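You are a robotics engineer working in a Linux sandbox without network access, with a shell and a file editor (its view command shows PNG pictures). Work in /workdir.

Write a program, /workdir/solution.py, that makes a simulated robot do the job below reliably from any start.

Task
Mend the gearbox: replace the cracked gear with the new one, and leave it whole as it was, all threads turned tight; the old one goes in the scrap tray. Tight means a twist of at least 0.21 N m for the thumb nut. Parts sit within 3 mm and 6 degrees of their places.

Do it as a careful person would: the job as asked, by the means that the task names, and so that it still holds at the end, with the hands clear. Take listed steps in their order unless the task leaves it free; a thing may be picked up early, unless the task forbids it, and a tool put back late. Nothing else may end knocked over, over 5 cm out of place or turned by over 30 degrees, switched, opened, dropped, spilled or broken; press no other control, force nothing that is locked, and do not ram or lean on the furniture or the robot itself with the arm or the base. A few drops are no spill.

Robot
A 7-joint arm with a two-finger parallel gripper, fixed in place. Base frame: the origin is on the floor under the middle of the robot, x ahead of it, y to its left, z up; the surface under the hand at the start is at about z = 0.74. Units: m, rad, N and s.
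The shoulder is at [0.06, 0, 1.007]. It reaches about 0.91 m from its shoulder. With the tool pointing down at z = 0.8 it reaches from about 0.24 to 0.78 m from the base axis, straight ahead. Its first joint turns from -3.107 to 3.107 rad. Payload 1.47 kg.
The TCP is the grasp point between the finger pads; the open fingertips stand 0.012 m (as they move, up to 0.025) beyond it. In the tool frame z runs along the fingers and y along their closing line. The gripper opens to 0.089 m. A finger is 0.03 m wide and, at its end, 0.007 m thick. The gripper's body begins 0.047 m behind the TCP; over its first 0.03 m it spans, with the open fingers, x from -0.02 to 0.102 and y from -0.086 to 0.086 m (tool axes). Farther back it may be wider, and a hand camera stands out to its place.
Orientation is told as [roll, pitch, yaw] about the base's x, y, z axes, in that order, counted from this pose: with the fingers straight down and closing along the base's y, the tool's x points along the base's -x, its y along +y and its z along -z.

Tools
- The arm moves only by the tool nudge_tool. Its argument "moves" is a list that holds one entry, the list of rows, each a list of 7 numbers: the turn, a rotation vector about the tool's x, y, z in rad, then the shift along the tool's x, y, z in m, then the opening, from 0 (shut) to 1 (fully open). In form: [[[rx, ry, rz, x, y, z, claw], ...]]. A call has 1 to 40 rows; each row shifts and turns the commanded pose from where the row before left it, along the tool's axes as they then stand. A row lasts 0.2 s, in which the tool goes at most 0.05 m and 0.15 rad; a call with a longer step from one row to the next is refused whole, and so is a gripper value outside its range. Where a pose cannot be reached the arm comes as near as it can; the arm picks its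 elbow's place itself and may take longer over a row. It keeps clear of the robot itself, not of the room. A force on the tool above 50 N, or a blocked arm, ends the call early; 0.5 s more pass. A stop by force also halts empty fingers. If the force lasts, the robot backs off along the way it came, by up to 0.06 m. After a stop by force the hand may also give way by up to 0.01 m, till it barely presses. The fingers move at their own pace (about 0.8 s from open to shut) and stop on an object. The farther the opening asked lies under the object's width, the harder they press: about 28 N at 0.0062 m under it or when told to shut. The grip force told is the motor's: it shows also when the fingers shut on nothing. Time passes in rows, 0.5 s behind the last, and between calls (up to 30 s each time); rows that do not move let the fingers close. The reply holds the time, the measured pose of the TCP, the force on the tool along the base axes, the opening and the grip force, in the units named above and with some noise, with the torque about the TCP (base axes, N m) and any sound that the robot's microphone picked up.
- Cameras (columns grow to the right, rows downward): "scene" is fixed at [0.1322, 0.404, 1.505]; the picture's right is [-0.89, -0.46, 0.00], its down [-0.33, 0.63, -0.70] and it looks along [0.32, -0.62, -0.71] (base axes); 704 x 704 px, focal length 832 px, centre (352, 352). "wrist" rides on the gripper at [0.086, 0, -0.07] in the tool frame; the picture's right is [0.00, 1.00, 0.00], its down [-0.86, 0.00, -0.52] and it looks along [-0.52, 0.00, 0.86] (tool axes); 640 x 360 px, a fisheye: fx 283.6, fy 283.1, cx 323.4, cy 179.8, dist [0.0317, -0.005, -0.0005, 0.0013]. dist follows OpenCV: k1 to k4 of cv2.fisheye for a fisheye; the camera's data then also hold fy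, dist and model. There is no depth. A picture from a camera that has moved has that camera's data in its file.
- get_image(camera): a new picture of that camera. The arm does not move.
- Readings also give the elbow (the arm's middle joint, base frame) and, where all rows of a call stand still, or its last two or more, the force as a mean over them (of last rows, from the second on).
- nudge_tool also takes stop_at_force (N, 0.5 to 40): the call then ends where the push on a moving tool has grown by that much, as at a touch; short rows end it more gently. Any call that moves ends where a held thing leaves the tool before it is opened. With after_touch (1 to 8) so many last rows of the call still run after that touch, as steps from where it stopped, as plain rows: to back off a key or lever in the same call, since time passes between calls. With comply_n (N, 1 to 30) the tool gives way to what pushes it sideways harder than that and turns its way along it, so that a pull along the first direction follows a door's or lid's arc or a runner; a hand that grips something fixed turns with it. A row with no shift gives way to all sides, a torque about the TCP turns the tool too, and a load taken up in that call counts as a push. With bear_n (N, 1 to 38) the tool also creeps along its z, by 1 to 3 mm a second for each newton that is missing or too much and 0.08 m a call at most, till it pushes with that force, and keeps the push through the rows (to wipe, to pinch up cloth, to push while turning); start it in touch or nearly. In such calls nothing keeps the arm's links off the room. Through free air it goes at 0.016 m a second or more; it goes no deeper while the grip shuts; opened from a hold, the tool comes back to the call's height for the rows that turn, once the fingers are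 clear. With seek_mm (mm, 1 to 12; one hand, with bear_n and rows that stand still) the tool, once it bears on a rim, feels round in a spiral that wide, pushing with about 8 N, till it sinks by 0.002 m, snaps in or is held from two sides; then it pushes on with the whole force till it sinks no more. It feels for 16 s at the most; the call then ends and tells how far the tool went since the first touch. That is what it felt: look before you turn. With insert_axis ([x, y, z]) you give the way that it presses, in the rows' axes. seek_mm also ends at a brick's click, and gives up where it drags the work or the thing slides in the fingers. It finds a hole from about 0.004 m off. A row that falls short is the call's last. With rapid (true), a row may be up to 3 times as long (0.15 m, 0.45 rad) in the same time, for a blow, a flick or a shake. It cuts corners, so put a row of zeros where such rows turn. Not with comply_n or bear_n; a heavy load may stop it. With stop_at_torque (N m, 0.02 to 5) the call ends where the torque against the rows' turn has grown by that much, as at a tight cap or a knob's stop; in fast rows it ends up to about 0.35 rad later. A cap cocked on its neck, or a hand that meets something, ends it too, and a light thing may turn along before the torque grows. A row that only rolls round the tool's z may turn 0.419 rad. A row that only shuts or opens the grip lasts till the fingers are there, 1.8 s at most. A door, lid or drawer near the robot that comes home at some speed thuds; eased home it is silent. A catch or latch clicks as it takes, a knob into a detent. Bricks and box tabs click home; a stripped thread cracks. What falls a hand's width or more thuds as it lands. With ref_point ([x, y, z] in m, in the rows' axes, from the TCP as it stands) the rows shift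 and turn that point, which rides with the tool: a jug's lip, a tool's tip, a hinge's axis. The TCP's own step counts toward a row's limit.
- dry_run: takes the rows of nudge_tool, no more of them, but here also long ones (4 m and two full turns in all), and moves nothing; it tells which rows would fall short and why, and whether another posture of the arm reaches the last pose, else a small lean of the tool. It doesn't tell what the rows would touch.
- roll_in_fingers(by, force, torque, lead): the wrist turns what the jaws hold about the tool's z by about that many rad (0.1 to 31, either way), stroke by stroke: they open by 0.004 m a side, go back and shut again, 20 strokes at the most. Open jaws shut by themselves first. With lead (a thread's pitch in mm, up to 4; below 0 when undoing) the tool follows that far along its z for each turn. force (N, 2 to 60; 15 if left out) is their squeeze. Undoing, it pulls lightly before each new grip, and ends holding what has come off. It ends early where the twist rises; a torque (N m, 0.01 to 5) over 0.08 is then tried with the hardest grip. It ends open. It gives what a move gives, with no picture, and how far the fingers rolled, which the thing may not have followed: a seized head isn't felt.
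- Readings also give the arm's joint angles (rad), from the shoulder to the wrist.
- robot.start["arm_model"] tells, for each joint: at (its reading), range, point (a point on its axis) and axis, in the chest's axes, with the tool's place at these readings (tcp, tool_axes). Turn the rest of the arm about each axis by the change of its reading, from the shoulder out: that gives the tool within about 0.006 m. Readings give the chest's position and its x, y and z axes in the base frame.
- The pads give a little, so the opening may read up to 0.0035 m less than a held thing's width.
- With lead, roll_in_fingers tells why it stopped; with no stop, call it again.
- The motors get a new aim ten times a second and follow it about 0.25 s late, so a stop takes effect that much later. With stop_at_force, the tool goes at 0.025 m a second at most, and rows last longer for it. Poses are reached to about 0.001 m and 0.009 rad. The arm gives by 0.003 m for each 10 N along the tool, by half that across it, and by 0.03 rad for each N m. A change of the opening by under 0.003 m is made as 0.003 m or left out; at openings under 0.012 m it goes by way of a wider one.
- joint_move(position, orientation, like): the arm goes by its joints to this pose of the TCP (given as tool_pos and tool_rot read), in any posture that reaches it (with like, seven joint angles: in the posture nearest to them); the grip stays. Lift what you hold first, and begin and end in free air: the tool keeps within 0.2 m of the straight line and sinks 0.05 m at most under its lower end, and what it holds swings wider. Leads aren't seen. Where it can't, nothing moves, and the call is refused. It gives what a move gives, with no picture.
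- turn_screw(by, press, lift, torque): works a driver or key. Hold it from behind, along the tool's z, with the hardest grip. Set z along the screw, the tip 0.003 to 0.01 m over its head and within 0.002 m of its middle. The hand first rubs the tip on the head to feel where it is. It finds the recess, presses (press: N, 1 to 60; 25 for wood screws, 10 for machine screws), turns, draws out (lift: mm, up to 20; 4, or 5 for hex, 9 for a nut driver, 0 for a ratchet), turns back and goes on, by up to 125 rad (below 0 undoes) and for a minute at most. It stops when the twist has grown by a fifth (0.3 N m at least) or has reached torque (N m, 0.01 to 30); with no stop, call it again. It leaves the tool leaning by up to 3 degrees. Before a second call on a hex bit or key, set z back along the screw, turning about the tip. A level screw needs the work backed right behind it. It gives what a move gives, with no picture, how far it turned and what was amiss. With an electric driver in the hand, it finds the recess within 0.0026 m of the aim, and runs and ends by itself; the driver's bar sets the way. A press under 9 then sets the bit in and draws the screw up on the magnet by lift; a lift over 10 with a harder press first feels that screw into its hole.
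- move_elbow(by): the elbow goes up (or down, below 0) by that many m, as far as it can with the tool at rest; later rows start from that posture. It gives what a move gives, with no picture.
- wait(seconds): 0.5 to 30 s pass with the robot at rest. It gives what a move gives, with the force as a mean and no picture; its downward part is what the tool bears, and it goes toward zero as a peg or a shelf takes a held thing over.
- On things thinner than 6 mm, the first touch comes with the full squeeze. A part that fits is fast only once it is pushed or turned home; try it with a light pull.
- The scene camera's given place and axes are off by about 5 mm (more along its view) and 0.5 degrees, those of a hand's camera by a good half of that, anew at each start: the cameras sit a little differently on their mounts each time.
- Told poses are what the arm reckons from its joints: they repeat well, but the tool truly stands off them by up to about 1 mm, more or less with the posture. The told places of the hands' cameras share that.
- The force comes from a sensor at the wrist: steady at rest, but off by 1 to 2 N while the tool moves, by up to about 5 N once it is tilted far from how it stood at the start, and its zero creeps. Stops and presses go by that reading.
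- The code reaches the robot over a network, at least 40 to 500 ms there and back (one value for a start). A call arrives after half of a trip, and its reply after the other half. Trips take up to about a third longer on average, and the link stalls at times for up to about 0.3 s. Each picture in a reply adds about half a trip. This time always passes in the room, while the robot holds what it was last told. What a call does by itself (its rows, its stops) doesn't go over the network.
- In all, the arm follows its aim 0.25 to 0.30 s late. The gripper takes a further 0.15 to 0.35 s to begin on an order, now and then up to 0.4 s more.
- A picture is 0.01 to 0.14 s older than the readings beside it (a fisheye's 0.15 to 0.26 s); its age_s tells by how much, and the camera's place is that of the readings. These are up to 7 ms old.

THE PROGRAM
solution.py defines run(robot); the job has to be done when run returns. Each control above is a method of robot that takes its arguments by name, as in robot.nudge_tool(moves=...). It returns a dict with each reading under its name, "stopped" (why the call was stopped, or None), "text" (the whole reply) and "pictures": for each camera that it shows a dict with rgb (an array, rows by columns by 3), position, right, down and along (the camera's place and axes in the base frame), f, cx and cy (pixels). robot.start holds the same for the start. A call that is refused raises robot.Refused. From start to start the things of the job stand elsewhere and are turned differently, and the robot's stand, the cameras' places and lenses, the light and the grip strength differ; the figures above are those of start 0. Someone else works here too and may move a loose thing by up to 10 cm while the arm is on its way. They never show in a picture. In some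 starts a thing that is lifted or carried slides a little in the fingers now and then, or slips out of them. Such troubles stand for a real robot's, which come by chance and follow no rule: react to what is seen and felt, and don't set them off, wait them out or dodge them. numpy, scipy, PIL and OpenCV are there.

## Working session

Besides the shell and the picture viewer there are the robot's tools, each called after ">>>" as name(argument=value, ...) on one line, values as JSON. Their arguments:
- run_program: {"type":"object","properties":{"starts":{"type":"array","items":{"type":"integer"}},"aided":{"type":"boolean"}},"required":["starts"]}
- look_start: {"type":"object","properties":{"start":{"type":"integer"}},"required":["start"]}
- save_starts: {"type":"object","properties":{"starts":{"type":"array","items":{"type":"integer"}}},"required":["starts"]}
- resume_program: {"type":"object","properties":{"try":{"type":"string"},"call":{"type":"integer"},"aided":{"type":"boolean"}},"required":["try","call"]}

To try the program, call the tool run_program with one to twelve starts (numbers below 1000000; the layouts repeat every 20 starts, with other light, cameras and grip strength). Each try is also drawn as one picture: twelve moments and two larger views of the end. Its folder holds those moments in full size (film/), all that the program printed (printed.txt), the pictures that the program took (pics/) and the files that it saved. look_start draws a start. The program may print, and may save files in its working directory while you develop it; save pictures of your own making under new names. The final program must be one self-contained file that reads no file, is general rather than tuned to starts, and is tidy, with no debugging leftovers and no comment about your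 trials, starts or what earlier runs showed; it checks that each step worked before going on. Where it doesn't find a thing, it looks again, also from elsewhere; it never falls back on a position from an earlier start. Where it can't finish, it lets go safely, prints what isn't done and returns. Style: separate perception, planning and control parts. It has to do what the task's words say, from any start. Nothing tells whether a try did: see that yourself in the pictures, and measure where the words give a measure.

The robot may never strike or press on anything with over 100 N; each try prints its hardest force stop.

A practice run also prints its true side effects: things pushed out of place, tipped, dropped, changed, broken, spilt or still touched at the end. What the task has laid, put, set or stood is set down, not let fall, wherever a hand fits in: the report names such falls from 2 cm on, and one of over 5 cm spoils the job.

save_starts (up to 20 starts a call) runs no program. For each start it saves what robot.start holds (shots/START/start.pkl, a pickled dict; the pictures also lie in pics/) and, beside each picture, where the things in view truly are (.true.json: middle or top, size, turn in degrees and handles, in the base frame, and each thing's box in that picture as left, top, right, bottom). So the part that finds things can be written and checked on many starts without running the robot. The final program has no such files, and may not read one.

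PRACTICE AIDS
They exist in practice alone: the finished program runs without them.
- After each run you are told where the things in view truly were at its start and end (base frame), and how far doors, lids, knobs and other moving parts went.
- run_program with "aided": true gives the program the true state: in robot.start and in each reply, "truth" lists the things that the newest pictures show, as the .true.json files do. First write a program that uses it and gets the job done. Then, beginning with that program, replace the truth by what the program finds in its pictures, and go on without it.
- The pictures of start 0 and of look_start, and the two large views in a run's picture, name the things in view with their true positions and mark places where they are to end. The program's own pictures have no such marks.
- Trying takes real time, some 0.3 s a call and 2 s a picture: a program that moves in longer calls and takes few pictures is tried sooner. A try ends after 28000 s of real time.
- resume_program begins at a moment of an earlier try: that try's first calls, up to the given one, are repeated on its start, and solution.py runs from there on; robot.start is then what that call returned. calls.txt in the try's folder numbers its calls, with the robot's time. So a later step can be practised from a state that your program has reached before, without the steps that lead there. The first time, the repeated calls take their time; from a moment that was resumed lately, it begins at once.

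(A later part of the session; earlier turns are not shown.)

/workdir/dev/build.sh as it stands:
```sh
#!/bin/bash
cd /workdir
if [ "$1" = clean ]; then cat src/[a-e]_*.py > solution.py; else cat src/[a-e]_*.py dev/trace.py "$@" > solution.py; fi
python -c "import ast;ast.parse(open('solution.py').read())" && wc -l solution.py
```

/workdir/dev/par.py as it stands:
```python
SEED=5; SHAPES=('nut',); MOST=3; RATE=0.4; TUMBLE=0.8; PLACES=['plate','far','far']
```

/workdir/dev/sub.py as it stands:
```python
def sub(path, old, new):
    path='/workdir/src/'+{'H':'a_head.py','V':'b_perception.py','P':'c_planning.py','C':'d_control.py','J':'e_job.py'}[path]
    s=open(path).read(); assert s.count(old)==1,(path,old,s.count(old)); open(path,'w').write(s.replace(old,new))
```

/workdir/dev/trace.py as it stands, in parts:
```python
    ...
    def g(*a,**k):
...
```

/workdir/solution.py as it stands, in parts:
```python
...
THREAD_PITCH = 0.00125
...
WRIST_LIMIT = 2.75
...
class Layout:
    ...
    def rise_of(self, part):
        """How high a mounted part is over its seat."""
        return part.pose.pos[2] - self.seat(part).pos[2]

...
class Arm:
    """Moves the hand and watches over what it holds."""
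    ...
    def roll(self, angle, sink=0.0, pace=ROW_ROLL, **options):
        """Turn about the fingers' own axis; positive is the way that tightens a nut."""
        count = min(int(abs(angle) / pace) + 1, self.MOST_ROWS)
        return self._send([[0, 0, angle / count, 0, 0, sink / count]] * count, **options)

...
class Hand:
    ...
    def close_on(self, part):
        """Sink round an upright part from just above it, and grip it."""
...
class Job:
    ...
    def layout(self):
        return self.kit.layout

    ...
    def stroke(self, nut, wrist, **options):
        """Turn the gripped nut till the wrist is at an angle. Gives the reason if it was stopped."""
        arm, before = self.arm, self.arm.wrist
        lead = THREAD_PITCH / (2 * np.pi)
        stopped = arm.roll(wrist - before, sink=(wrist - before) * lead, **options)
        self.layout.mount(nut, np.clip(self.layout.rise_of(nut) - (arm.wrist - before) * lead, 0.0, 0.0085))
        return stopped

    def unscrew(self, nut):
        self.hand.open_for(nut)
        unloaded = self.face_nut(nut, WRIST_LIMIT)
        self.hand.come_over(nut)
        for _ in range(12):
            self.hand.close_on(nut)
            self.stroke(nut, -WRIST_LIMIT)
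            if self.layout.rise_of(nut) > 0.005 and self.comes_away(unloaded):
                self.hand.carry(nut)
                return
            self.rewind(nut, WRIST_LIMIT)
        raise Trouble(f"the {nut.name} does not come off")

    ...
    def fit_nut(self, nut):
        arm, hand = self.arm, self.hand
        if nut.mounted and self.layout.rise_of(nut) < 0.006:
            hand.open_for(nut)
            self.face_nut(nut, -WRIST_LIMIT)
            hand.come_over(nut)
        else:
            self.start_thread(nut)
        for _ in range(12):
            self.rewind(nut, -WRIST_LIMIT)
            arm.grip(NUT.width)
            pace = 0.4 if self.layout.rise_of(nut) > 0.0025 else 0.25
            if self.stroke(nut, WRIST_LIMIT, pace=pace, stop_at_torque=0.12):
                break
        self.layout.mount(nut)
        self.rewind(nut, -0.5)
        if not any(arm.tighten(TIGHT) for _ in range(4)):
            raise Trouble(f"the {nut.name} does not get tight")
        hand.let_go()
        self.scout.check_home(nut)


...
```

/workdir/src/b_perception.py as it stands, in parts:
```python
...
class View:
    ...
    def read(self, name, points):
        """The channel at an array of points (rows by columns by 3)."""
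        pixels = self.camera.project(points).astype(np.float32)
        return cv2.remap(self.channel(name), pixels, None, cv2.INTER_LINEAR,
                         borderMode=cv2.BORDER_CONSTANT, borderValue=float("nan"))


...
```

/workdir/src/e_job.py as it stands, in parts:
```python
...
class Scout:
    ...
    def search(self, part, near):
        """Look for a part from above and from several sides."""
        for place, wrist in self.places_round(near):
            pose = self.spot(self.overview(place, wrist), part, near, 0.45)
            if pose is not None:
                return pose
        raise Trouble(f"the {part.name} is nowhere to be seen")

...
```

>>> run_program(starts=[61,62,66,70,73,78,81,82,86,90,93,98], aided=true)

```text
start 61: the program ran to its end; ended at 866 s after 385 calls; force stops 0; side effects: none; picture: runs/031_start61/film.png
truly, at the start (base frame, m): new gear middle [0.536, 0.359, 0.762], turned -106.0 degrees; blue gear middle [0.451, 0.296, 0.784], turned -45.0 degrees; green gear middle [0.481, 0.266, 0.789], turned -45.0 degrees; acrylic cover middle [0.451, 0.296, 0.806], turned -45.0 degrees; thumb nut middle [0.386, 0.361, 0.818], turned -45.0 degrees; thumb nut middle [0.516, 0.231, 0.818], turned -45.0 degrees; cracked gear middle [0.422, 0.325, 0.779], turned -45.0 degrees; scrap tray top [0.343, 0.436, 0.744], turned -147.0 degrees; scrap tray middle [0.343, 0.436, 0.755], turned -147.0 degrees
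truly, at the end (base frame, m): new gear middle [0.422, 0.325, 0.779], turned -107.0 degrees; blue gear middle [0.451, 0.296, 0.784], turned -45.0 degrees; green gear middle [0.481, 0.266, 0.789], turned -14.0 degrees; acrylic cover middle [0.451, 0.295, 0.806], turned -45.0 degrees; thumb nut middle [0.386, 0.361, 0.818], turned 2.0 degrees; thumb nut middle [0.516, 0.231, 0.818], turned 16.0 degrees; cracked gear middle [0.342, 0.436, 0.766], turned -30.0 degrees; scrap tray top [0.343, 0.436, 0.744], turned -147.0 degrees; scrap tray middle [0.343, 0.436, 0.755], turned -147.0 degrees; gearbox leaflet middle [0.746, 0.398, 0.873], turned -48.0 degrees
The gearbox is mended.
clock 864.1 calls 385 pics 42

start 62: the program ran to its end; ended at 768 s after 393 calls; force stops 0; side effects: none; picture: runs/031_start62/film.png
truly, at the start (base frame, m): new gear middle [0.604, -0.066, 0.762], turned -50.0 degrees; blue gear middle [0.478, -0.16, 0.784], turned -90.0 degrees; green gear middle [0.478, -0.202, 0.789], turned -90.0 degrees; acrylic cover middle [0.478, -0.16, 0.806], turned -90.0 degrees; thumb nut middle [0.478, -0.068, 0.818], turned -90.0 degrees; thumb nut middle [0.478, -0.252, 0.818], turned -90.0 degrees; cracked gear middle [0.478, -0.118, 0.779], turned -90.0 degrees; scrap tray top [0.528, 0.1, 0.744], turned -90.0 degrees; scrap tray middle [0.528, 0.1, 0.755], turned -90.0 degrees
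truly, at the end (base frame, m): new gear middle [0.478, -0.118, 0.779], turned -60.0 degrees; blue gear middle [0.478, -0.16, 0.784], turned -92.0 degrees; green gear middle [0.478, -0.202, 0.789], turned 175.0 degrees; acrylic cover middle [0.478, -0.161, 0.806], turned -90.0 degrees; thumb nut middle [0.478, -0.068, 0.818], turned -38.0 degrees; thumb nut middle [0.478, -0.252, 0.818], turned -57.0 degrees; cracked gear middle [0.527, 0.097, 0.766], turned -61.0 degrees; scrap tray top [0.528, 0.1, 0.744], turned -90.0 degrees; scrap tray middle [0.528, 0.1, 0.755], turned -90.0 degrees; gearbox leaflet middle [0.799, -0.063, 0.873], turned -97.0 degrees
The gearbox is mended.
clock 767.1 calls 393 pics 46

start 66: the program ran to its end; ended at 768 s after 384 calls; force stops 0; side effects: none; picture: runs/031_start66/film.png
truly, at the start (base frame, m): new gear middle [0.533, -0.319, 0.762], turned 27.0 degrees; blue gear middle [0.478, -0.16, 0.784], turned -90.0 degrees; green gear middle [0.478, -0.202, 0.789], turned -90.0 degrees; acrylic cover middle [0.478, -0.16, 0.806], turned -90.0 degrees; thumb nut middle [0.478, -0.068, 0.818], turned -90.0 degrees; thumb nut middle [0.478, -0.252, 0.818], turned -90.0 degrees; cracked gear middle [0.478, -0.118, 0.779], turned -90.0 degrees; scrap tray top [0.528, 0.1, 0.744], turned -90.0 degrees; scrap tray middle [0.528, 0.1, 0.755], turned -90.0 degrees
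truly, at the end (base frame, m): new gear middle [0.478, -0.118, 0.779], turned 45.0 degrees; blue gear middle [0.478, -0.16, 0.784], turned -75.0 degrees; green gear middle [0.478, -0.202, 0.789], turned -1.0 degrees; acrylic cover middle [0.478, -0.16, 0.806], turned -90.0 degrees; thumb nut middle [0.478, -0.068, 0.818], turned -66.0 degrees; thumb nut middle [0.478, -0.252, 0.818], turned -63.0 degrees; cracked gear middle [0.528, 0.099, 0.766], turned -60.0 degrees; scrap tray top [0.528, 0.1, 0.744], turned -90.0 degrees; scrap tray middle [0.528, 0.1, 0.755], turned -90.0 degrees; gearbox leaflet middle [0.743, -0.122, 0.873], turned -81.0 degrees
The gearbox is mended.
clock 766.9 calls 384 pics 42

start 70: the program ran to its end; ended at 798 s after 419 calls; force stops 0; side effects: none; picture: runs/031_start70/film.png
truly, at the start (base frame, m): new gear middle [0.515, -0.297, 0.762], turned -71.0 degrees; blue gear middle [0.478, -0.01, 0.784], turned -90.0 degrees; green gear middle [0.478, -0.052, 0.789], turned -90.0 degrees; acrylic cover middle [0.478, -0.01, 0.806], turned -90.0 degrees; thumb nut middle [0.478, 0.082, 0.818], turned -90.0 degrees; thumb nut middle [0.478, -0.102, 0.818], turned -90.0 degrees; cracked gear middle [0.478, 0.032, 0.779], turned -90.0 degrees; scrap tray top [0.511, 0.174, 0.744], turned 147.0 degrees
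truly, at the end (base frame, m): new gear middle [0.478, 0.032, 0.779], turned -26.0 degrees; blue gear middle [0.478, -0.01, 0.784], turned -76.0 degrees; green gear middle [0.478, -0.052, 0.789], turned -45.0 degrees; acrylic cover middle [0.478, -0.01, 0.806], turned -90.0 degrees; thumb nut middle [0.478, 0.082, 0.818], turned -79.0 degrees; thumb nut middle [0.478, -0.102, 0.818], turned 13.0 degrees; cracked gear middle [0.515, 0.17, 0.766], turned -75.0 degrees; scrap tray top [0.511, 0.174, 0.744], turned 147.0 degrees; scrap tray middle [0.511, 0.174, 0.755], turned 147.0 degrees; gearbox leaflet middle [0.728, 0.028, 0.873], turned -85.0 degrees
Trouble at 'take off the nut at the green gear': it slipped out of the fingers
The gearbox is mended.
clock 797.4 calls 419 pics 45

start 73: the program ran to its end; ended at 848 s after 406 calls; force stops 1, the hardest at 50 N; side effects: none; picture: runs/031_start73/film.png
truly, at the start (base frame, m): new gear middle [0.404, -0.328, 0.762], turned -104.0 degrees; blue gear middle [0.478, -0.16, 0.784], turned -90.0 degrees; green gear middle [0.478, -0.202, 0.789], turned -90.0 degrees; acrylic cover middle [0.478, -0.16, 0.806], turned -90.0 degrees; thumb nut middle [0.478, -0.068, 0.818], turned -90.0 degrees; thumb nut middle [0.478, -0.252, 0.818], turned -90.0 degrees; cracked gear middle [0.478, -0.118, 0.779], turned -90.0 degrees; scrap tray top [0.528, 0.1, 0.744], turned -90.0 degrees
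truly, at the end (base frame, m): new gear middle [0.478, -0.118, 0.779], turned -74.0 degrees; blue gear middle [0.478, -0.16, 0.784], turned 99.0 degrees; green gear middle [0.478, -0.201, 0.789], turned -51.0 degrees; acrylic cover middle [0.478, -0.16, 0.806], turned -90.0 degrees; thumb nut middle [0.478, -0.068, 0.818], turned -63.0 degrees; thumb nut middle [0.478, -0.252, 0.818], turned -53.0 degrees; cracked gear middle [0.53, 0.1, 0.766], turned -60.0 degrees; scrap tray top [0.528, 0.1, 0.744], turned -90.0 degrees; scrap tray middle [0.528, 0.1, 0.755], turned -90.0 degrees; gearbox leaflet middle [0.76, -0.168, 0.873], turned -83.0 degrees
The gearbox is mended.
clock 846.4 calls 406 pics 46

start 78: the program ran to its end; ended at 722 s after 392 calls; force stops 0; side effects: none; picture: runs/031_start78/film.png
truly, at the start (base frame, m): new gear middle [0.5, 0.233, 0.762], turned -108.0 degrees; blue gear middle [0.557, 0.331, 0.784], turned -45.0 degrees; green gear middle [0.587, 0.302, 0.789], turned -45.0 degrees; acrylic cover middle [0.557, 0.331, 0.806], turned -45.0 degrees; thumb nut middle [0.492, 0.396, 0.818], turned -45.0 degrees; thumb nut middle [0.622, 0.266, 0.818], turned -45.0 degrees; cracked gear middle [0.528, 0.361, 0.779], turned -45.0 degrees; scrap tray top [0.409, 0.55, 0.744], turned -45.0 degrees
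truly, at the end (base frame, m): new gear middle [0.527, 0.361, 0.779], turned -96.0 degrees; blue gear middle [0.557, 0.331, 0.784], turned -50.0 degrees; green gear middle [0.587, 0.302, 0.789], turned 119.0 degrees; acrylic cover middle [0.556, 0.331, 0.806], turned -45.0 degrees; thumb nut middle [0.492, 0.396, 0.818], turned -19.0 degrees; thumb nut middle [0.622, 0.266, 0.818], turned 36.0 degrees; cracked gear middle [0.409, 0.552, 0.766], turned -29.0 degrees; scrap tray top [0.409, 0.55, 0.744], turned -45.0 degrees; scrap tray middle [0.409, 0.55, 0.755], turned -45.0 degrees; gearbox leaflet middle [0.682, 0.607, 0.873], turned -45.0 degrees
The gearbox is mended.
clock 721.7 calls 392 pics 43

start 81: the program ran to its end; ended at 884 s after 443 calls; force stops 0; side effects: none; picture: runs/031_start81/film.png
truly, at the start (base frame, m): new gear middle [0.536, 0.359, 0.762], turned -106.0 degrees; blue gear middle [0.451, 0.296, 0.784], turned -45.0 degrees; green gear middle [0.481, 0.266, 0.789], turned -45.0 degrees; acrylic cover middle [0.451, 0.296, 0.806], turned -45.0 degrees; thumb nut middle [0.386, 0.361, 0.818], turned -45.0 degrees; thumb nut middle [0.516, 0.231, 0.818], turned -45.0 degrees; cracked gear middle [0.422, 0.325, 0.779], turned -45.0 degrees; scrap tray top [0.343, 0.436, 0.744], turned -147.0 degrees
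truly, at the end (base frame, m): new gear middle [0.421, 0.325, 0.779], turned -108.0 degrees; blue gear middle [0.451, 0.295, 0.784], turned 54.0 degrees; green gear middle [0.48, 0.266, 0.789], turned -44.0 degrees; acrylic cover middle [0.451, 0.295, 0.806], turned -45.0 degrees; thumb nut middle [0.386, 0.361, 0.818], turned -18.0 degrees; thumb nut middle [0.516, 0.231, 0.818], turned -4.0 degrees; cracked gear middle [0.345, 0.436, 0.766], turned -30.0 degrees; scrap tray top [0.343, 0.436, 0.744], turned -147.0 degrees; scrap tray middle [0.343, 0.436, 0.755], turned -147.0 degrees; gearbox leaflet middle [0.746, 0.398, 0.873], turned -48.0 degrees
Trouble at 'fit the blue gear': the blue gear has slid in the fingers
Trouble at 'fit the blue gear': it slipped out of the fingers
The gearbox is mended.
clock 883.1 calls 443 pics 53

start 82: the program ran to its end; ended at 772 s after 390 calls; force stops 0; side effects: none; picture: runs/031_start82/film.png
truly, at the start (base frame, m): new gear middle [0.604, -0.066, 0.762], turned -50.0 degrees; blue gear middle [0.478, -0.16, 0.784], turned -90.0 degrees; green gear middle [0.478, -0.202, 0.789], turned -90.0 degrees; acrylic cover middle [0.478, -0.16, 0.806], turned -90.0 degrees; thumb nut middle [0.478, -0.068, 0.818], turned -90.0 degrees; thumb nut middle [0.478, -0.252, 0.818], turned -90.0 degrees; cracked gear middle [0.478, -0.118, 0.779], turned -90.0 degrees; scrap tray top [0.528, 0.1, 0.744], turned -90.0 degrees
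truly, at the end (base frame, m): new gear middle [0.478, -0.118, 0.779], turned -53.0 degrees; blue gear middle [0.478, -0.16, 0.784], turned -90.0 degrees; green gear middle [0.478, -0.202, 0.789], turned -90.0 degrees; acrylic cover middle [0.478, -0.16, 0.806], turned -90.0 degrees; thumb nut middle [0.478, -0.068, 0.818], turned -65.0 degrees; thumb nut middle [0.478, -0.252, 0.818], turned -55.0 degrees; cracked gear middle [0.529, 0.099, 0.766], turned -61.0 degrees; scrap tray top [0.528, 0.1, 0.744], turned -90.0 degrees; scrap tray middle [0.528, 0.1, 0.755], turned -90.0 degrees; gearbox leaflet middle [0.799, -0.063, 0.873], turned -97.0 degrees
The gearbox is mended.
clock 770.9 calls 390 pics 43

start 86: the program ran to its end; ended at 781 s after 436 calls; force stops 0; side effects: none; picture: runs/031_start86/film.png
truly, at the start (base frame, m): new gear middle [0.533, -0.319, 0.762], turned 27.0 degrees; blue gear middle [0.478, -0.16, 0.784], turned -90.0 degrees; green gear middle [0.478, -0.202, 0.789], turned -90.0 degrees; acrylic cover middle [0.478, -0.16, 0.806], turned -90.0 degrees; thumb nut middle [0.478, -0.068, 0.818], turned -90.0 degrees; thumb nut middle [0.478, -0.252, 0.818], turned -90.0 degrees; cracked gear middle [0.478, -0.118, 0.779], turned -90.0 degrees; scrap tray top [0.528, 0.1, 0.744], turned -90.0 degrees; scrap tray middle [0.528, 0.1, 0.755], turned -90.0 degrees
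truly, at the end (base frame, m): new gear middle [0.478, -0.118, 0.779], turned 75.0 degrees; blue gear middle [0.478, -0.16, 0.784], turned -77.0 degrees; green gear middle [0.478, -0.202, 0.789], turned 17.0 degrees; acrylic cover middle [0.478, -0.161, 0.806], turned -90.0 degrees; thumb nut middle [0.478, -0.068, 0.818], turned -150.0 degrees; thumb nut middle [0.478, -0.252, 0.818], turned -62.0 degrees; cracked gear middle [0.529, 0.101, 0.766], turned -90.0 degrees; scrap tray top [0.528, 0.1, 0.744], turned -90.0 degrees; scrap tray middle [0.528, 0.1, 0.755], turned -90.0 degrees; gearbox leaflet middle [0.743, -0.122, 0.873], turned -81.0 degrees
Trouble at 'take off the blue gear': it slipped out of the fingers
The gearbox is mended.
clock 780.8 calls 436 pics 47

start 90: the program ran to its end; ended at 820 s after 420 calls; force stops 0; side effects: none; picture: runs/031_start90/film.png
truly, at the start (base frame, m): new gear middle [0.515, -0.297, 0.762], turned -71.0 degrees; blue gear middle [0.478, -0.01, 0.784], turned -90.0 degrees; green gear middle [0.478, -0.052, 0.789], turned -90.0 degrees; acrylic cover middle [0.478, -0.01, 0.806], turned -90.0 degrees; thumb nut middle [0.478, 0.082, 0.818], turned -90.0 degrees; thumb nut middle [0.478, -0.102, 0.818], turned -90.0 degrees; cracked gear middle [0.478, 0.032, 0.779], turned -90.0 degrees; scrap tray top [0.511, 0.174, 0.744], turned 147.0 degrees; gearbox leaflet middle [0.728, 0.028, 0.873], turned -85.0 degrees; scrap tray middle [0.511, 0.174, 0.755], turned 147.0 degrees
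truly, at the end (base frame, m): new gear middle [0.478, 0.032, 0.779], turned -25.0 degrees; blue gear middle [0.478, -0.01, 0.784], turned 141.0 degrees; green gear middle [0.478, -0.052, 0.789], turned -45.0 degrees; acrylic cover middle [0.478, -0.01, 0.806], turned -90.0 degrees; thumb nut middle [0.478, 0.082, 0.818], turned -77.0 degrees; thumb nut middle [0.478, -0.102, 0.818], turned -51.0 degrees; cracked gear middle [0.511, 0.173, 0.766], turned -75.0 degrees; scrap tray top [0.511, 0.174, 0.744], turned 147.0 degrees; scrap tray middle [0.511, 0.174, 0.755], turned 147.0 degrees; gearbox leaflet middle [0.728, 0.028, 0.873], turned -85.0 degrees
The gearbox is mended.
clock 819.5 calls 420 pics 43

start 93: the program ran to its end; ended at 906 s after 458 calls; force stops 0; side effects: none; picture: runs/031_start93/film.png
truly, at the start (base frame, m): new gear middle [0.403, -0.328, 0.762], turned -104.0 degrees; blue gear middle [0.478, -0.16, 0.784], turned -90.0 degrees; green gear middle [0.478, -0.202, 0.789], turned -90.0 degrees; acrylic cover middle [0.478, -0.16, 0.806], turned -90.0 degrees; thumb nut middle [0.478, -0.068, 0.818], turned -90.0 degrees; thumb nut middle [0.478, -0.252, 0.818], turned -90.0 degrees; cracked gear middle [0.478, -0.118, 0.779], turned -90.0 degrees; scrap tray top [0.528, 0.1, 0.744], turned -90.0 degrees; scrap tray middle [0.528, 0.1, 0.755], turned -90.0 degrees
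truly, at the end (base frame, m): new gear middle [0.478, -0.118, 0.779], turned -74.0 degrees; blue gear middle [0.478, -0.16, 0.784], turned -115.0 degrees; green gear middle [0.478, -0.202, 0.789], turned -60.0 degrees; acrylic cover middle [0.478, -0.161, 0.806], turned -90.0 degrees; thumb nut middle [0.478, -0.068, 0.818], turned -62.0 degrees; thumb nut middle [0.478, -0.252, 0.818], turned -124.0 degrees; cracked gear middle [0.529, 0.097, 0.766], turned -61.0 degrees; scrap tray top [0.528, 0.1, 0.744], turned -90.0 degrees; scrap tray middle [0.528, 0.1, 0.755], turned -90.0 degrees; gearbox leaflet middle [0.76, -0.168, 0.873], turned -83.0 degrees
Trouble at 'take off the nut at the green gear': it slipped out of the fingers
The gearbox is mended.
clock 905.6 calls 458 pics 58

start 98: the program ran to its end; ended at 758 s after 421 calls; force stops 0; side effects: none; picture: runs/031_start98/film.png
truly, at the start (base frame, m): new gear middle [0.5, 0.233, 0.762], turned -108.0 degrees; blue gear middle [0.557, 0.331, 0.784], turned -45.0 degrees; green gear middle [0.587, 0.302, 0.789], turned -45.0 degrees; acrylic cover middle [0.557, 0.331, 0.806], turned -45.0 degrees; thumb nut middle [0.492, 0.396, 0.818], turned -45.0 degrees; thumb nut middle [0.622, 0.266, 0.818], turned -45.0 degrees; cracked gear middle [0.528, 0.361, 0.779], turned -45.0 degrees; scrap tray top [0.409, 0.55, 0.744], turned -45.0 degrees
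truly, at the end (base frame, m): new gear middle [0.527, 0.36, 0.779], turned -93.0 degrees; blue gear middle [0.557, 0.331, 0.784], turned -50.0 degrees; green gear middle [0.587, 0.301, 0.789], turned 135.0 degrees; acrylic cover middle [0.558, 0.331, 0.806], turned -45.0 degrees; thumb nut middle [0.492, 0.396, 0.818], turned -14.0 degrees; thumb nut middle [0.622, 0.266, 0.818], turned 36.0 degrees; cracked gear middle [0.411, 0.548, 0.766], turned -30.0 degrees; scrap tray top [0.409, 0.55, 0.744], turned -45.0 degrees; scrap tray middle [0.409, 0.55, 0.755], turned -45.0 degrees; gearbox leaflet middle [0.682, 0.607, 0.873], turned -45.0 degrees
The gearbox is mended.
clock 757.9 calls 421 pics 47
```

```bash
cd /workdir; grep -n "force on the tool\|blocked" runs/031_start73/trace.txt | grep -v stop_at_force | cut -c1-330; n=$(grep -n "force on the tool\|blocked" runs/031_start73/trace.txt | grep -v stop_at_force | head -1 | cut -d: -f1); sed -n $((n-16)),$((n+10))p runs/031_start73/trace.txt | cut -c1-250
```

```text
268:          #95 14r  t187 p[479.2, -67.2, 836.2] r[0.0, 0.0, 0.328] F[3.8, 1.0, 0.1] Tz0.07 w0.0284 q0.0 0.1 -0.2 2.4 0.0 0.7 2.6 stopped in row 2: the force on the tool passed its limit at 50 N (the readings are from after the stop); the c ['stops so far: 1, the hardest at 50 N']
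269:        < stroke stopped in row 2: the force on the tool passed its limit at 50 N (the readings are from after the stop); the commanded pose is now the measured one
  > retrieve(nut at the new gear)
  > lay_aside(nut at the new gear)
    > dismount(nut at the new gear)
      > unscrew(nut at the new gear)
        #88 1r  t174 p[577.8, -260.0, 862.6] r[0.002, -0.004, 3.137] F[-0.09, -0.21, -0.11] Tz0.0 w0.0449 q-0.6 0.5 0.2 1.7 -0.1 1.0 -0.4  
        > face_nut(nut at the new gear, 2.7500)
          #89 5r  t176 p[577.6, -260.3, 862.7] r[-0.002, -0.003, 1.201] F[-0.5, 0.0, 0.0] Tz-0.02 w0.0449 q-0.3 0.5 -0.2 1.7 0.1 1.0 1.4  
          #90 11r  t180 p[477.8, -67.8, 862.9] r[0.0, 0.0, 0.229] F[-0.1, -0.1, -0.3] Tz-0.01 w0.0449 q0.0 -0.0 -0.2 2.4 -0.0 0.8 2.8  
          #91 3r  t181 p[477.9, -67.8, 862.9] r[0.0, 0.0, 0.231] F[-0.08, -0.35, -0.08] Tz0.0 w0.0449 q0.0 -0.0 -0.2 2.4 0.0 0.8 2.8  
        < face_nut -0.0800
        > come_over(nut at the new gear)
          #92 1r {'stop_at_force': 6.0} t182 p[478.1, -67.9, 859.7] r[0.0, 0.0, 0.231] F[0.0, -0.2, 0.0] Tz0.0 w0.0449 q0.0 0.0 -0.2 2.4 0.0 0.8 2.8  
        > close_on(nut at the new gear)
          #93 6r {'stop_at_force': 6.0} t184 p[477.4, -68.3, 838.5] r[0.0, 0.0, 0.231] F[0.0, -0.1, 0.0] Tz0.0 w0.0449 q0.0 0.1 -0.2 2.4 0.0 0.7 2.7  
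          #94 1r  t186 p[477.9, -67.8, 838.8] r[0.0, 0.0, 0.231] F[-0.6, -0.07, 0.3] Tz0.0 w0.0293 q0.0 0.1 -0.2 2.4 0.0 0.7 2.7  
        > stroke(nut at the new gear, -2.7500)
          #95 14r  t187 p[479.2, -67.2, 836.2] r[0.0, 0.0, 0.328] F[3.8, 1.0, 0.1] Tz0.07 w0.0284 q0.0 0.1 -0.2 2.4 0.0 0.7 2.6 stopped in row 2: the force on the tool passed its limit at 50 N (the readings are from after the stop); the c ['stops so 
        < stroke stopped in row 2: the force on the tool passed its limit at 50 N (the readings are from after the stop); the commanded pose is now the measured one
        > rewind(nut at the new gear, 2.7500)
          #96 1r  t188 p[478.0, -67.9, 838.3] r[0.0, 0.0, 0.33] F[1.11, -0.05, -1.89] Tz-0.01 w0.0436 q0.0 0.1 -0.2 2.4 0.0 0.7 2.6  ['stops so far: 1, the hardest at 50 N']
          #97 3r  t190 p[478.3, -67.7, 839.4] r[0.0, 0.0, 0.227] F[-0.04, -0.24, -0.07] Tz-0.01 w0.0436 q0.0 0.1 -0.2 2.4 0.0 0.7 2.7  ['stops so far: 1, the hardest at 50 N']
        > close_on(nut at the new gear)
          #98 1r {'stop_at_force': 6.0} t191 p[477.9, -67.8, 838.1] r[0.0, 0.0, 0.227] F[0.0, -0.3, -0.2] Tz0.0 w0.0436 q0.0 0.1 -0.2 2.4 0.0 0.7 2.7  ['stops so far: 1, the hardest at 50 N']
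          #99 1r  t192 p[478.2, -67.9, 839.3] r[0.0, 0.0, 0.227] F[0.0, -0.4, -0.1] Tz0.0 w0.0436 q0.0 0.1 -0.2 2.4 0.0 0.7 2.7  ['stops so far: 1, the hardest at 50 N']
          #100 1r  t194 p[478.2, -67.9, 839.2] r[0.0, 0.0, 0.227] F[-0.16, -0.2, 0.0] Tz0.08 w0.0293 q0.0 0.1 -0.2 2.4 0.0 0.7 2.7  ['stops so far: 1, the hardest at 50 N']
        > stroke(nut at the new gear, -2.7500)
          #101 14r  t197 p[478.1, -67.9, 840.4] r[-0.002, 0.0, -0.552] F[-0.2, -0.7, 0.0] Tz-0.03 w0.0293 q-0.1 0.0 -0.0 2.4 0.0 0.7 -2.7  ['stops so far: 1, the hardest at 50 N']
```

```bash
cd /workdir; grep -H "passed its limit\|is blocked\|was blocked" runs/*/trace.txt | grep "#" | sed 's/ q.*stopped/ stopped/' | cut -c1-260 | tail -20; echo; echo strokes; grep -h -A1 "> stroke" runs/0[123]*/trace.txt | grep -c "#"; grep -h "> unscrew" runs/0[123]*/trace.txt | wc -l
python - <<'E'
import re,glob,numpy as np
F=[];G=[]
for f in glob.glob('/workdir/runs/0[23]*/trace.txt'):
    L=open(f).read().split('\n'); first=False
    for i,l in enumerate(L):
        if '> unscrew' in l: first=True
        if '> stroke' in l and '-2.75' in l:
            m=re.search(r'F(\[.*?\]) Tz(\S+)',L[i+1]); g=re.search(r'F(\[.*?\]) Tz(\S+) w(\S+)',L[i-1])
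            if m and g and first: F.append(eval(m.group(1))+eval(g.group(1))+[float(g.group(2)),float(g.group(3))])
            first=False
F=np.array(F); np.set_printoptions(precision=4,suppress=True); print(len(F)); print(np.percentile(F,[0,5,50,95,100],axis=0))
E
```

```text
runs/027_start8/trace.txt:        #399 20r {'stop_at_force': 3.0} t811 p[754.6, 267.0, 800.3] r[-0.002, 1.23, -2.773] F[-0.5, 0.9, -0.3] Tz-0.16 w0.0297 stopped in row 18: the arm was blocked (hand on something outside); the commanded pose is now the measured 
runs/027_start8/trace.txt:        #400 1r  t813 p[754.6, 267.5, 800.6] r[-0.003, 1.23, -2.773] F[-0.54, 1.0, -0.24] Tz-0.22 w0.0417 stopped in row 1: the arm was blocked (hand on something outside); the commanded pose is now the measured one ['the wrist leant 
runs/031_start73/trace.txt:          #95 14r  t187 p[479.2, -67.2, 836.2] r[0.0, 0.0, 0.328] F[3.8, 1.0, 0.1] Tz0.07 w0.0284 stopped in row 2: the force on the tool passed its limit at 50 N (the readings are from after the stop); the c ['stops so far: 1, the h

strokes
1898
196
115
[[-2.4    -3.8    -3.8    -1.43   -1.68   -0.82   -0.09    0.0287]
 [-0.83   -2.56   -2.83   -0.353  -1.16   -0.336  -0.08    0.0288]
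 [ 0.4    -0.2    -0.1     0.13   -0.22    0.13    0.      0.0296]
 [ 2.83    2.09    0.5     1.089   0.561   0.5     0.093   0.03  ]
 [ 3.9     2.7     0.9     1.65    1.17    1.1     0.1     0.0301]]
```

```bash
cd /workdir; sed -n 92,97p runs/031_start73/calls.txt; cat > dev/exp_break.py <<'E'


def run(robot):
    arm = Arm(robot); arm.claw = 0.0
    def show(tag, s):
        r = arm.reading
        print(tag, np.round(np.array(r['tool_pos'])*1e3, 1), r['tool_rot'], r['ft_force'], r['ft_torque'], r['grip_width'], (s or '')[:70])
    show('start', None)
    lead = THREAD_PITCH / (2 * np.pi)
    if MODE == 'slow':
        for _ in range(4):
            show('slow', arm.roll(-0.12, sink=-0.12 * lead, pace=0.041))
    a = -WRIST_LIMIT - arm.wrist
    show('fast', arm.roll(a, sink=a * lead))
E
echo "MODE='fast'" > dev/par.py; cat src/[a-e]_*.py dev/par.py dev/exp_break.py > solution.py
```

```text
92 182.1 s nudge_tool
93 184.1 s nudge_tool
94 185.6 s nudge_tool
95 186.8 s nudge_tool
96 188.5 s nudge_tool
97 190.0 s nudge_tool
```

>>> resume_program(try="031_start73", call=94)

```text
start 73: the program ran to its end; ended at 187 s after 1 calls; force stops 1, the hardest at 50 N; side effects: gb nut0 is still touched; picture: runs/032_start73/film.png
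truly, at the start (base frame, m): new gear middle [0.404, -0.328, 0.762], turned -104.0 degrees; blue gear middle [0.478, -0.16, 0.784], turned -90.0 degrees; green gear middle [0.478, -0.202, 0.789], turned -90.0 degrees; acrylic cover middle [0.478, -0.16, 0.806], turned -90.0 degrees; thumb nut middle [0.478, -0.068, 0.818], turned -90.0 degrees; thumb nut middle [0.478, -0.252, 0.818], turned -90.0 degrees; cracked gear middle [0.478, -0.118, 0.779], turned -90.0 degrees; scrap tray top [0.528, 0.1, 0.744], turned -90.0 degrees
truly, at the end (base frame, m): new gear middle [0.404, -0.328, 0.762], turned -104.0 degrees; blue gear middle [0.478, -0.16, 0.784], turned -90.0 degrees; green gear middle [0.478, -0.202, 0.789], turned -90.0 degrees; acrylic cover middle [0.478, -0.16, 0.806], turned -90.0 degrees; thumb nut middle [0.478, -0.068, 0.818], turned -89.0 degrees; thumb nut middle [0.577, -0.261, 0.749], turned -169.0 degrees; cracked gear middle [0.478, -0.118, 0.779], turned -90.0 degrees; scrap tray top [0.528, 0.1, 0.744], turned -90.0 degrees; scrap tray middle [0.528, 0.1, 0.755], turned -90.0 degrees; gearbox leaflet middle [0.76, -0.168, 0.873], turned -83.0 degrees
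start [478.  -67.9 838.7] [0.0, 0.0, 0.231] [-1.3, 0.1, 0.6] [-0.11, 0.0, 0.0] 0.0293 
fast [479.2 -67.3 836.1] [0.0, 0.0, 0.328] [3.8, 1.0, 0.1] [0.01, -0.08, 0.07] 0.0284 stopped in row 2: the force on the tool passed its limit at 50 N (the
```

```bash
cd /workdir; echo "MODE='slow'" > dev/par.py; cat src/[a-e]_*.py dev/par.py dev/exp_break.py > solution.py
```

```text
(no output)
```

>>> resume_program(try="031_start73", call=94)

```text
start 73: the program ran to its end; ended at 195 s after 5 calls; force stops 0; side effects: gb nut0 is still touched; picture: runs/033_start73/film.png
truly, at the start (base frame, m): new gear middle [0.404, -0.328, 0.762], turned -104.0 degrees; blue gear middle [0.478, -0.16, 0.784], turned -90.0 degrees; green gear middle [0.478, -0.202, 0.789], turned -90.0 degrees; acrylic cover middle [0.478, -0.16, 0.806], turned -90.0 degrees; thumb nut middle [0.478, -0.068, 0.818], turned -90.0 degrees; thumb nut middle [0.478, -0.252, 0.818], turned -90.0 degrees; cracked gear middle [0.478, -0.118, 0.779], turned -90.0 degrees; scrap tray top [0.528, 0.1, 0.744], turned -90.0 degrees
truly, at the end (base frame, m): new gear middle [0.404, -0.328, 0.762], turned -104.0 degrees; blue gear middle [0.478, -0.16, 0.784], turned -90.0 degrees; green gear middle [0.478, -0.202, 0.789], turned -90.0 degrees; acrylic cover middle [0.478, -0.16, 0.806], turned -90.0 degrees; thumb nut middle [0.478, -0.068, 0.82], turned -137.0 degrees; thumb nut middle [0.577, -0.261, 0.749], turned -169.0 degrees; cracked gear middle [0.478, -0.118, 0.779], turned -90.0 degrees; scrap tray top [0.528, 0.1, 0.744], turned -90.0 degrees; scrap tray middle [0.528, 0.1, 0.755], turned -90.0 degrees; gearbox leaflet middle [0.76, -0.168, 0.873], turned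 -83.0 degrees
start [478.  -67.9 838.7] [0.0, 0.0, 0.231] [-1.3, 0.1, 0.6] [-0.11, 0.0, 0.0] 0.0293 
slow [478.4 -67.7 838.6] [0.002, 0.0, 0.349] [-0.1, -0.6, 0.2] [0.12, -0.01, -0.02] 0.0288 
slow [478.4 -67.7 838.7] [0.001, 0.0, 0.476] [-0.2, -0.3, 0.1] [0.03, -0.04, -0.03] 0.0288 
slow [478.4 -67.6 838.7] [0.001, 0.0, 0.592] [-0.2, -0.1, 0.1] [0.01, -0.03, 0.01] 0.0288 
slow [478.4 -67.6 838.7] [0.002, 0.0, 0.709] [-0.1, 0.1, 0.0] [0.01, -0.01, 0.0] 0.0288 
fast [478.  -68.  839.8] [0.0, -0.002, -0.545] [0.5, -0.5, 0.2] [0.03, -0.01, 0.02] 0.0288
```

```bash
cd /workdir; cat > /tmp/e.py <<'E'
exec(open('/workdir/dev/sub.py').read())
sub('J','''        for _ in range(12):
            self.hand.close_on(nut)
            self.stroke(nut, -WRIST_LIMIT)
''','''        for number in range(12):
            self.hand.close_on(nut)
            if number == 0:     # a tight nut is broken loose slowly
                self.stroke(nut, self.arm.wrist - 0.45, pace=0.04)
            self.stroke(nut, -WRIST_LIMIT)
''')
sub('J','pace = 0.4 if self.layout.rise_of(nut) > 0.0025 else 0.25','pace = 0.4 if self.layout.rise_of(nut) > 0.0025 else 0.16')
E
python /tmp/e.py; rm -rf bak/src_v2f; cp -r src bak/src_v2f; dev/build.sh clean; diff solution.py bak/solution_clean_20of20.py; grep -n "#" solution.py | grep -v "# ----\|# ====" | cut -c1-140; md5sum solution.py
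```

```text
2011 solution.py
1958c1958
<         for number in range(12):
---
>         for _ in range(12):
1960,1961d1959
<             if number == 0:     # a tight nut is broken loose slowly
<                 self.stroke(nut, self.arm.wrist - 0.45, pace=0.04)
1999c1997
<             pace = 0.4 if self.layout.rise_of(nut) > 0.0025 else 0.16
---
>             pace = 0.4 if self.layout.rise_of(nut) > 0.0025 else 0.25
18:# The things of the job
23:NOMINAL_TABLE = 0.74        # the true height is felt before the work begins
24:STUD_STATION = 0.092        # the studs, along the box from its middle
26:STUD_TOP = 0.082            # heights over the table
32:WHEEL_TOP = 0.008           # a gear's big wheel, over the gear's foot
33:BORE = 0.0043               # radius of the holes in gears, nuts and cover
40:FINGERTIP = 0.0245          # beyond the TCP, with the fingers half open or less
41:FINGER_HALF = 0.015         # half a finger's width
48:    hue: tuple              # middle and half width, in degrees
51:    width: float = 0.0      # between the fingers
52:    depth: float = 0.0      # how far the fingertips go below its top
53:    seat: float = 0.0       # its foot over the table, when it sits in the gearbox
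54:    discs: tuple = ()       # a round thing's body: radius, from and to height; the widest first
137:    astray: bool = False    # it may have fallen or been knocked, and has to be found anew
138:    drags: int = 0          # how often it has been drawn along since it was last lifted
153:MISHAPS = (Trouble, ValueError, IndexError, cv2.error)      # the last three: a picture that makes no sense
157:# Perception
547:    tops: np.ndarray        # points on the upper edges of the things that may hide some of it
548:    admits: Callable        # whether its middle could be at a place
712:# Planning
716:ARM_SPAN = (0.21, 0.69)     # from the shoulder to the wrist, on the floor plan
717:HAND_LENGTH = 0.19          # from the wrist to the TCP
718:REACH = (0.30, 0.70)        # where parts may be laid, from the base's axis
720:HOME_SLACK = {"gear": 0.004, "nut": 0.003, "cover": 0.0045}     # as pictures tell it
721:ROLL_OUT = {"gear": 0.13, "nut": 0.22, "cover": 0.0}            # how far a part may get if it falls
722:LEANS = (-0.35, 1.25)       # how far the hand can lean close to the table: camera down, camera up
723:HEADROOM = 0.098            # whatever travels stays this far over the table
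725:SPARE = 0.015               # the fingers open this much wider than what they are to take
726:SHUT = -SPARE               # a stance's width when the fingers are to stay shut
727:HAND_SWEEP = 0.125          # the radius that the hand's body and camera need to turn all round
882:        self.spots = {}             # places kept free for parts
883:        self.missed = []            # stances in which the hand did not get hold of a fallen part
1101:# Control
1302:        self.part = None            # what it carries
1303:        self.in_hand = None         # the pose of what it has gripped, in the tool frame
1493:# The job
1496:TIGHT = 0.33                # N m, with a margin over what is asked
1960:            if number == 0:     # a tight nut is broken loose slowly
0ff9a0b6dea9327f0a20623ade31e206  solution.py
```

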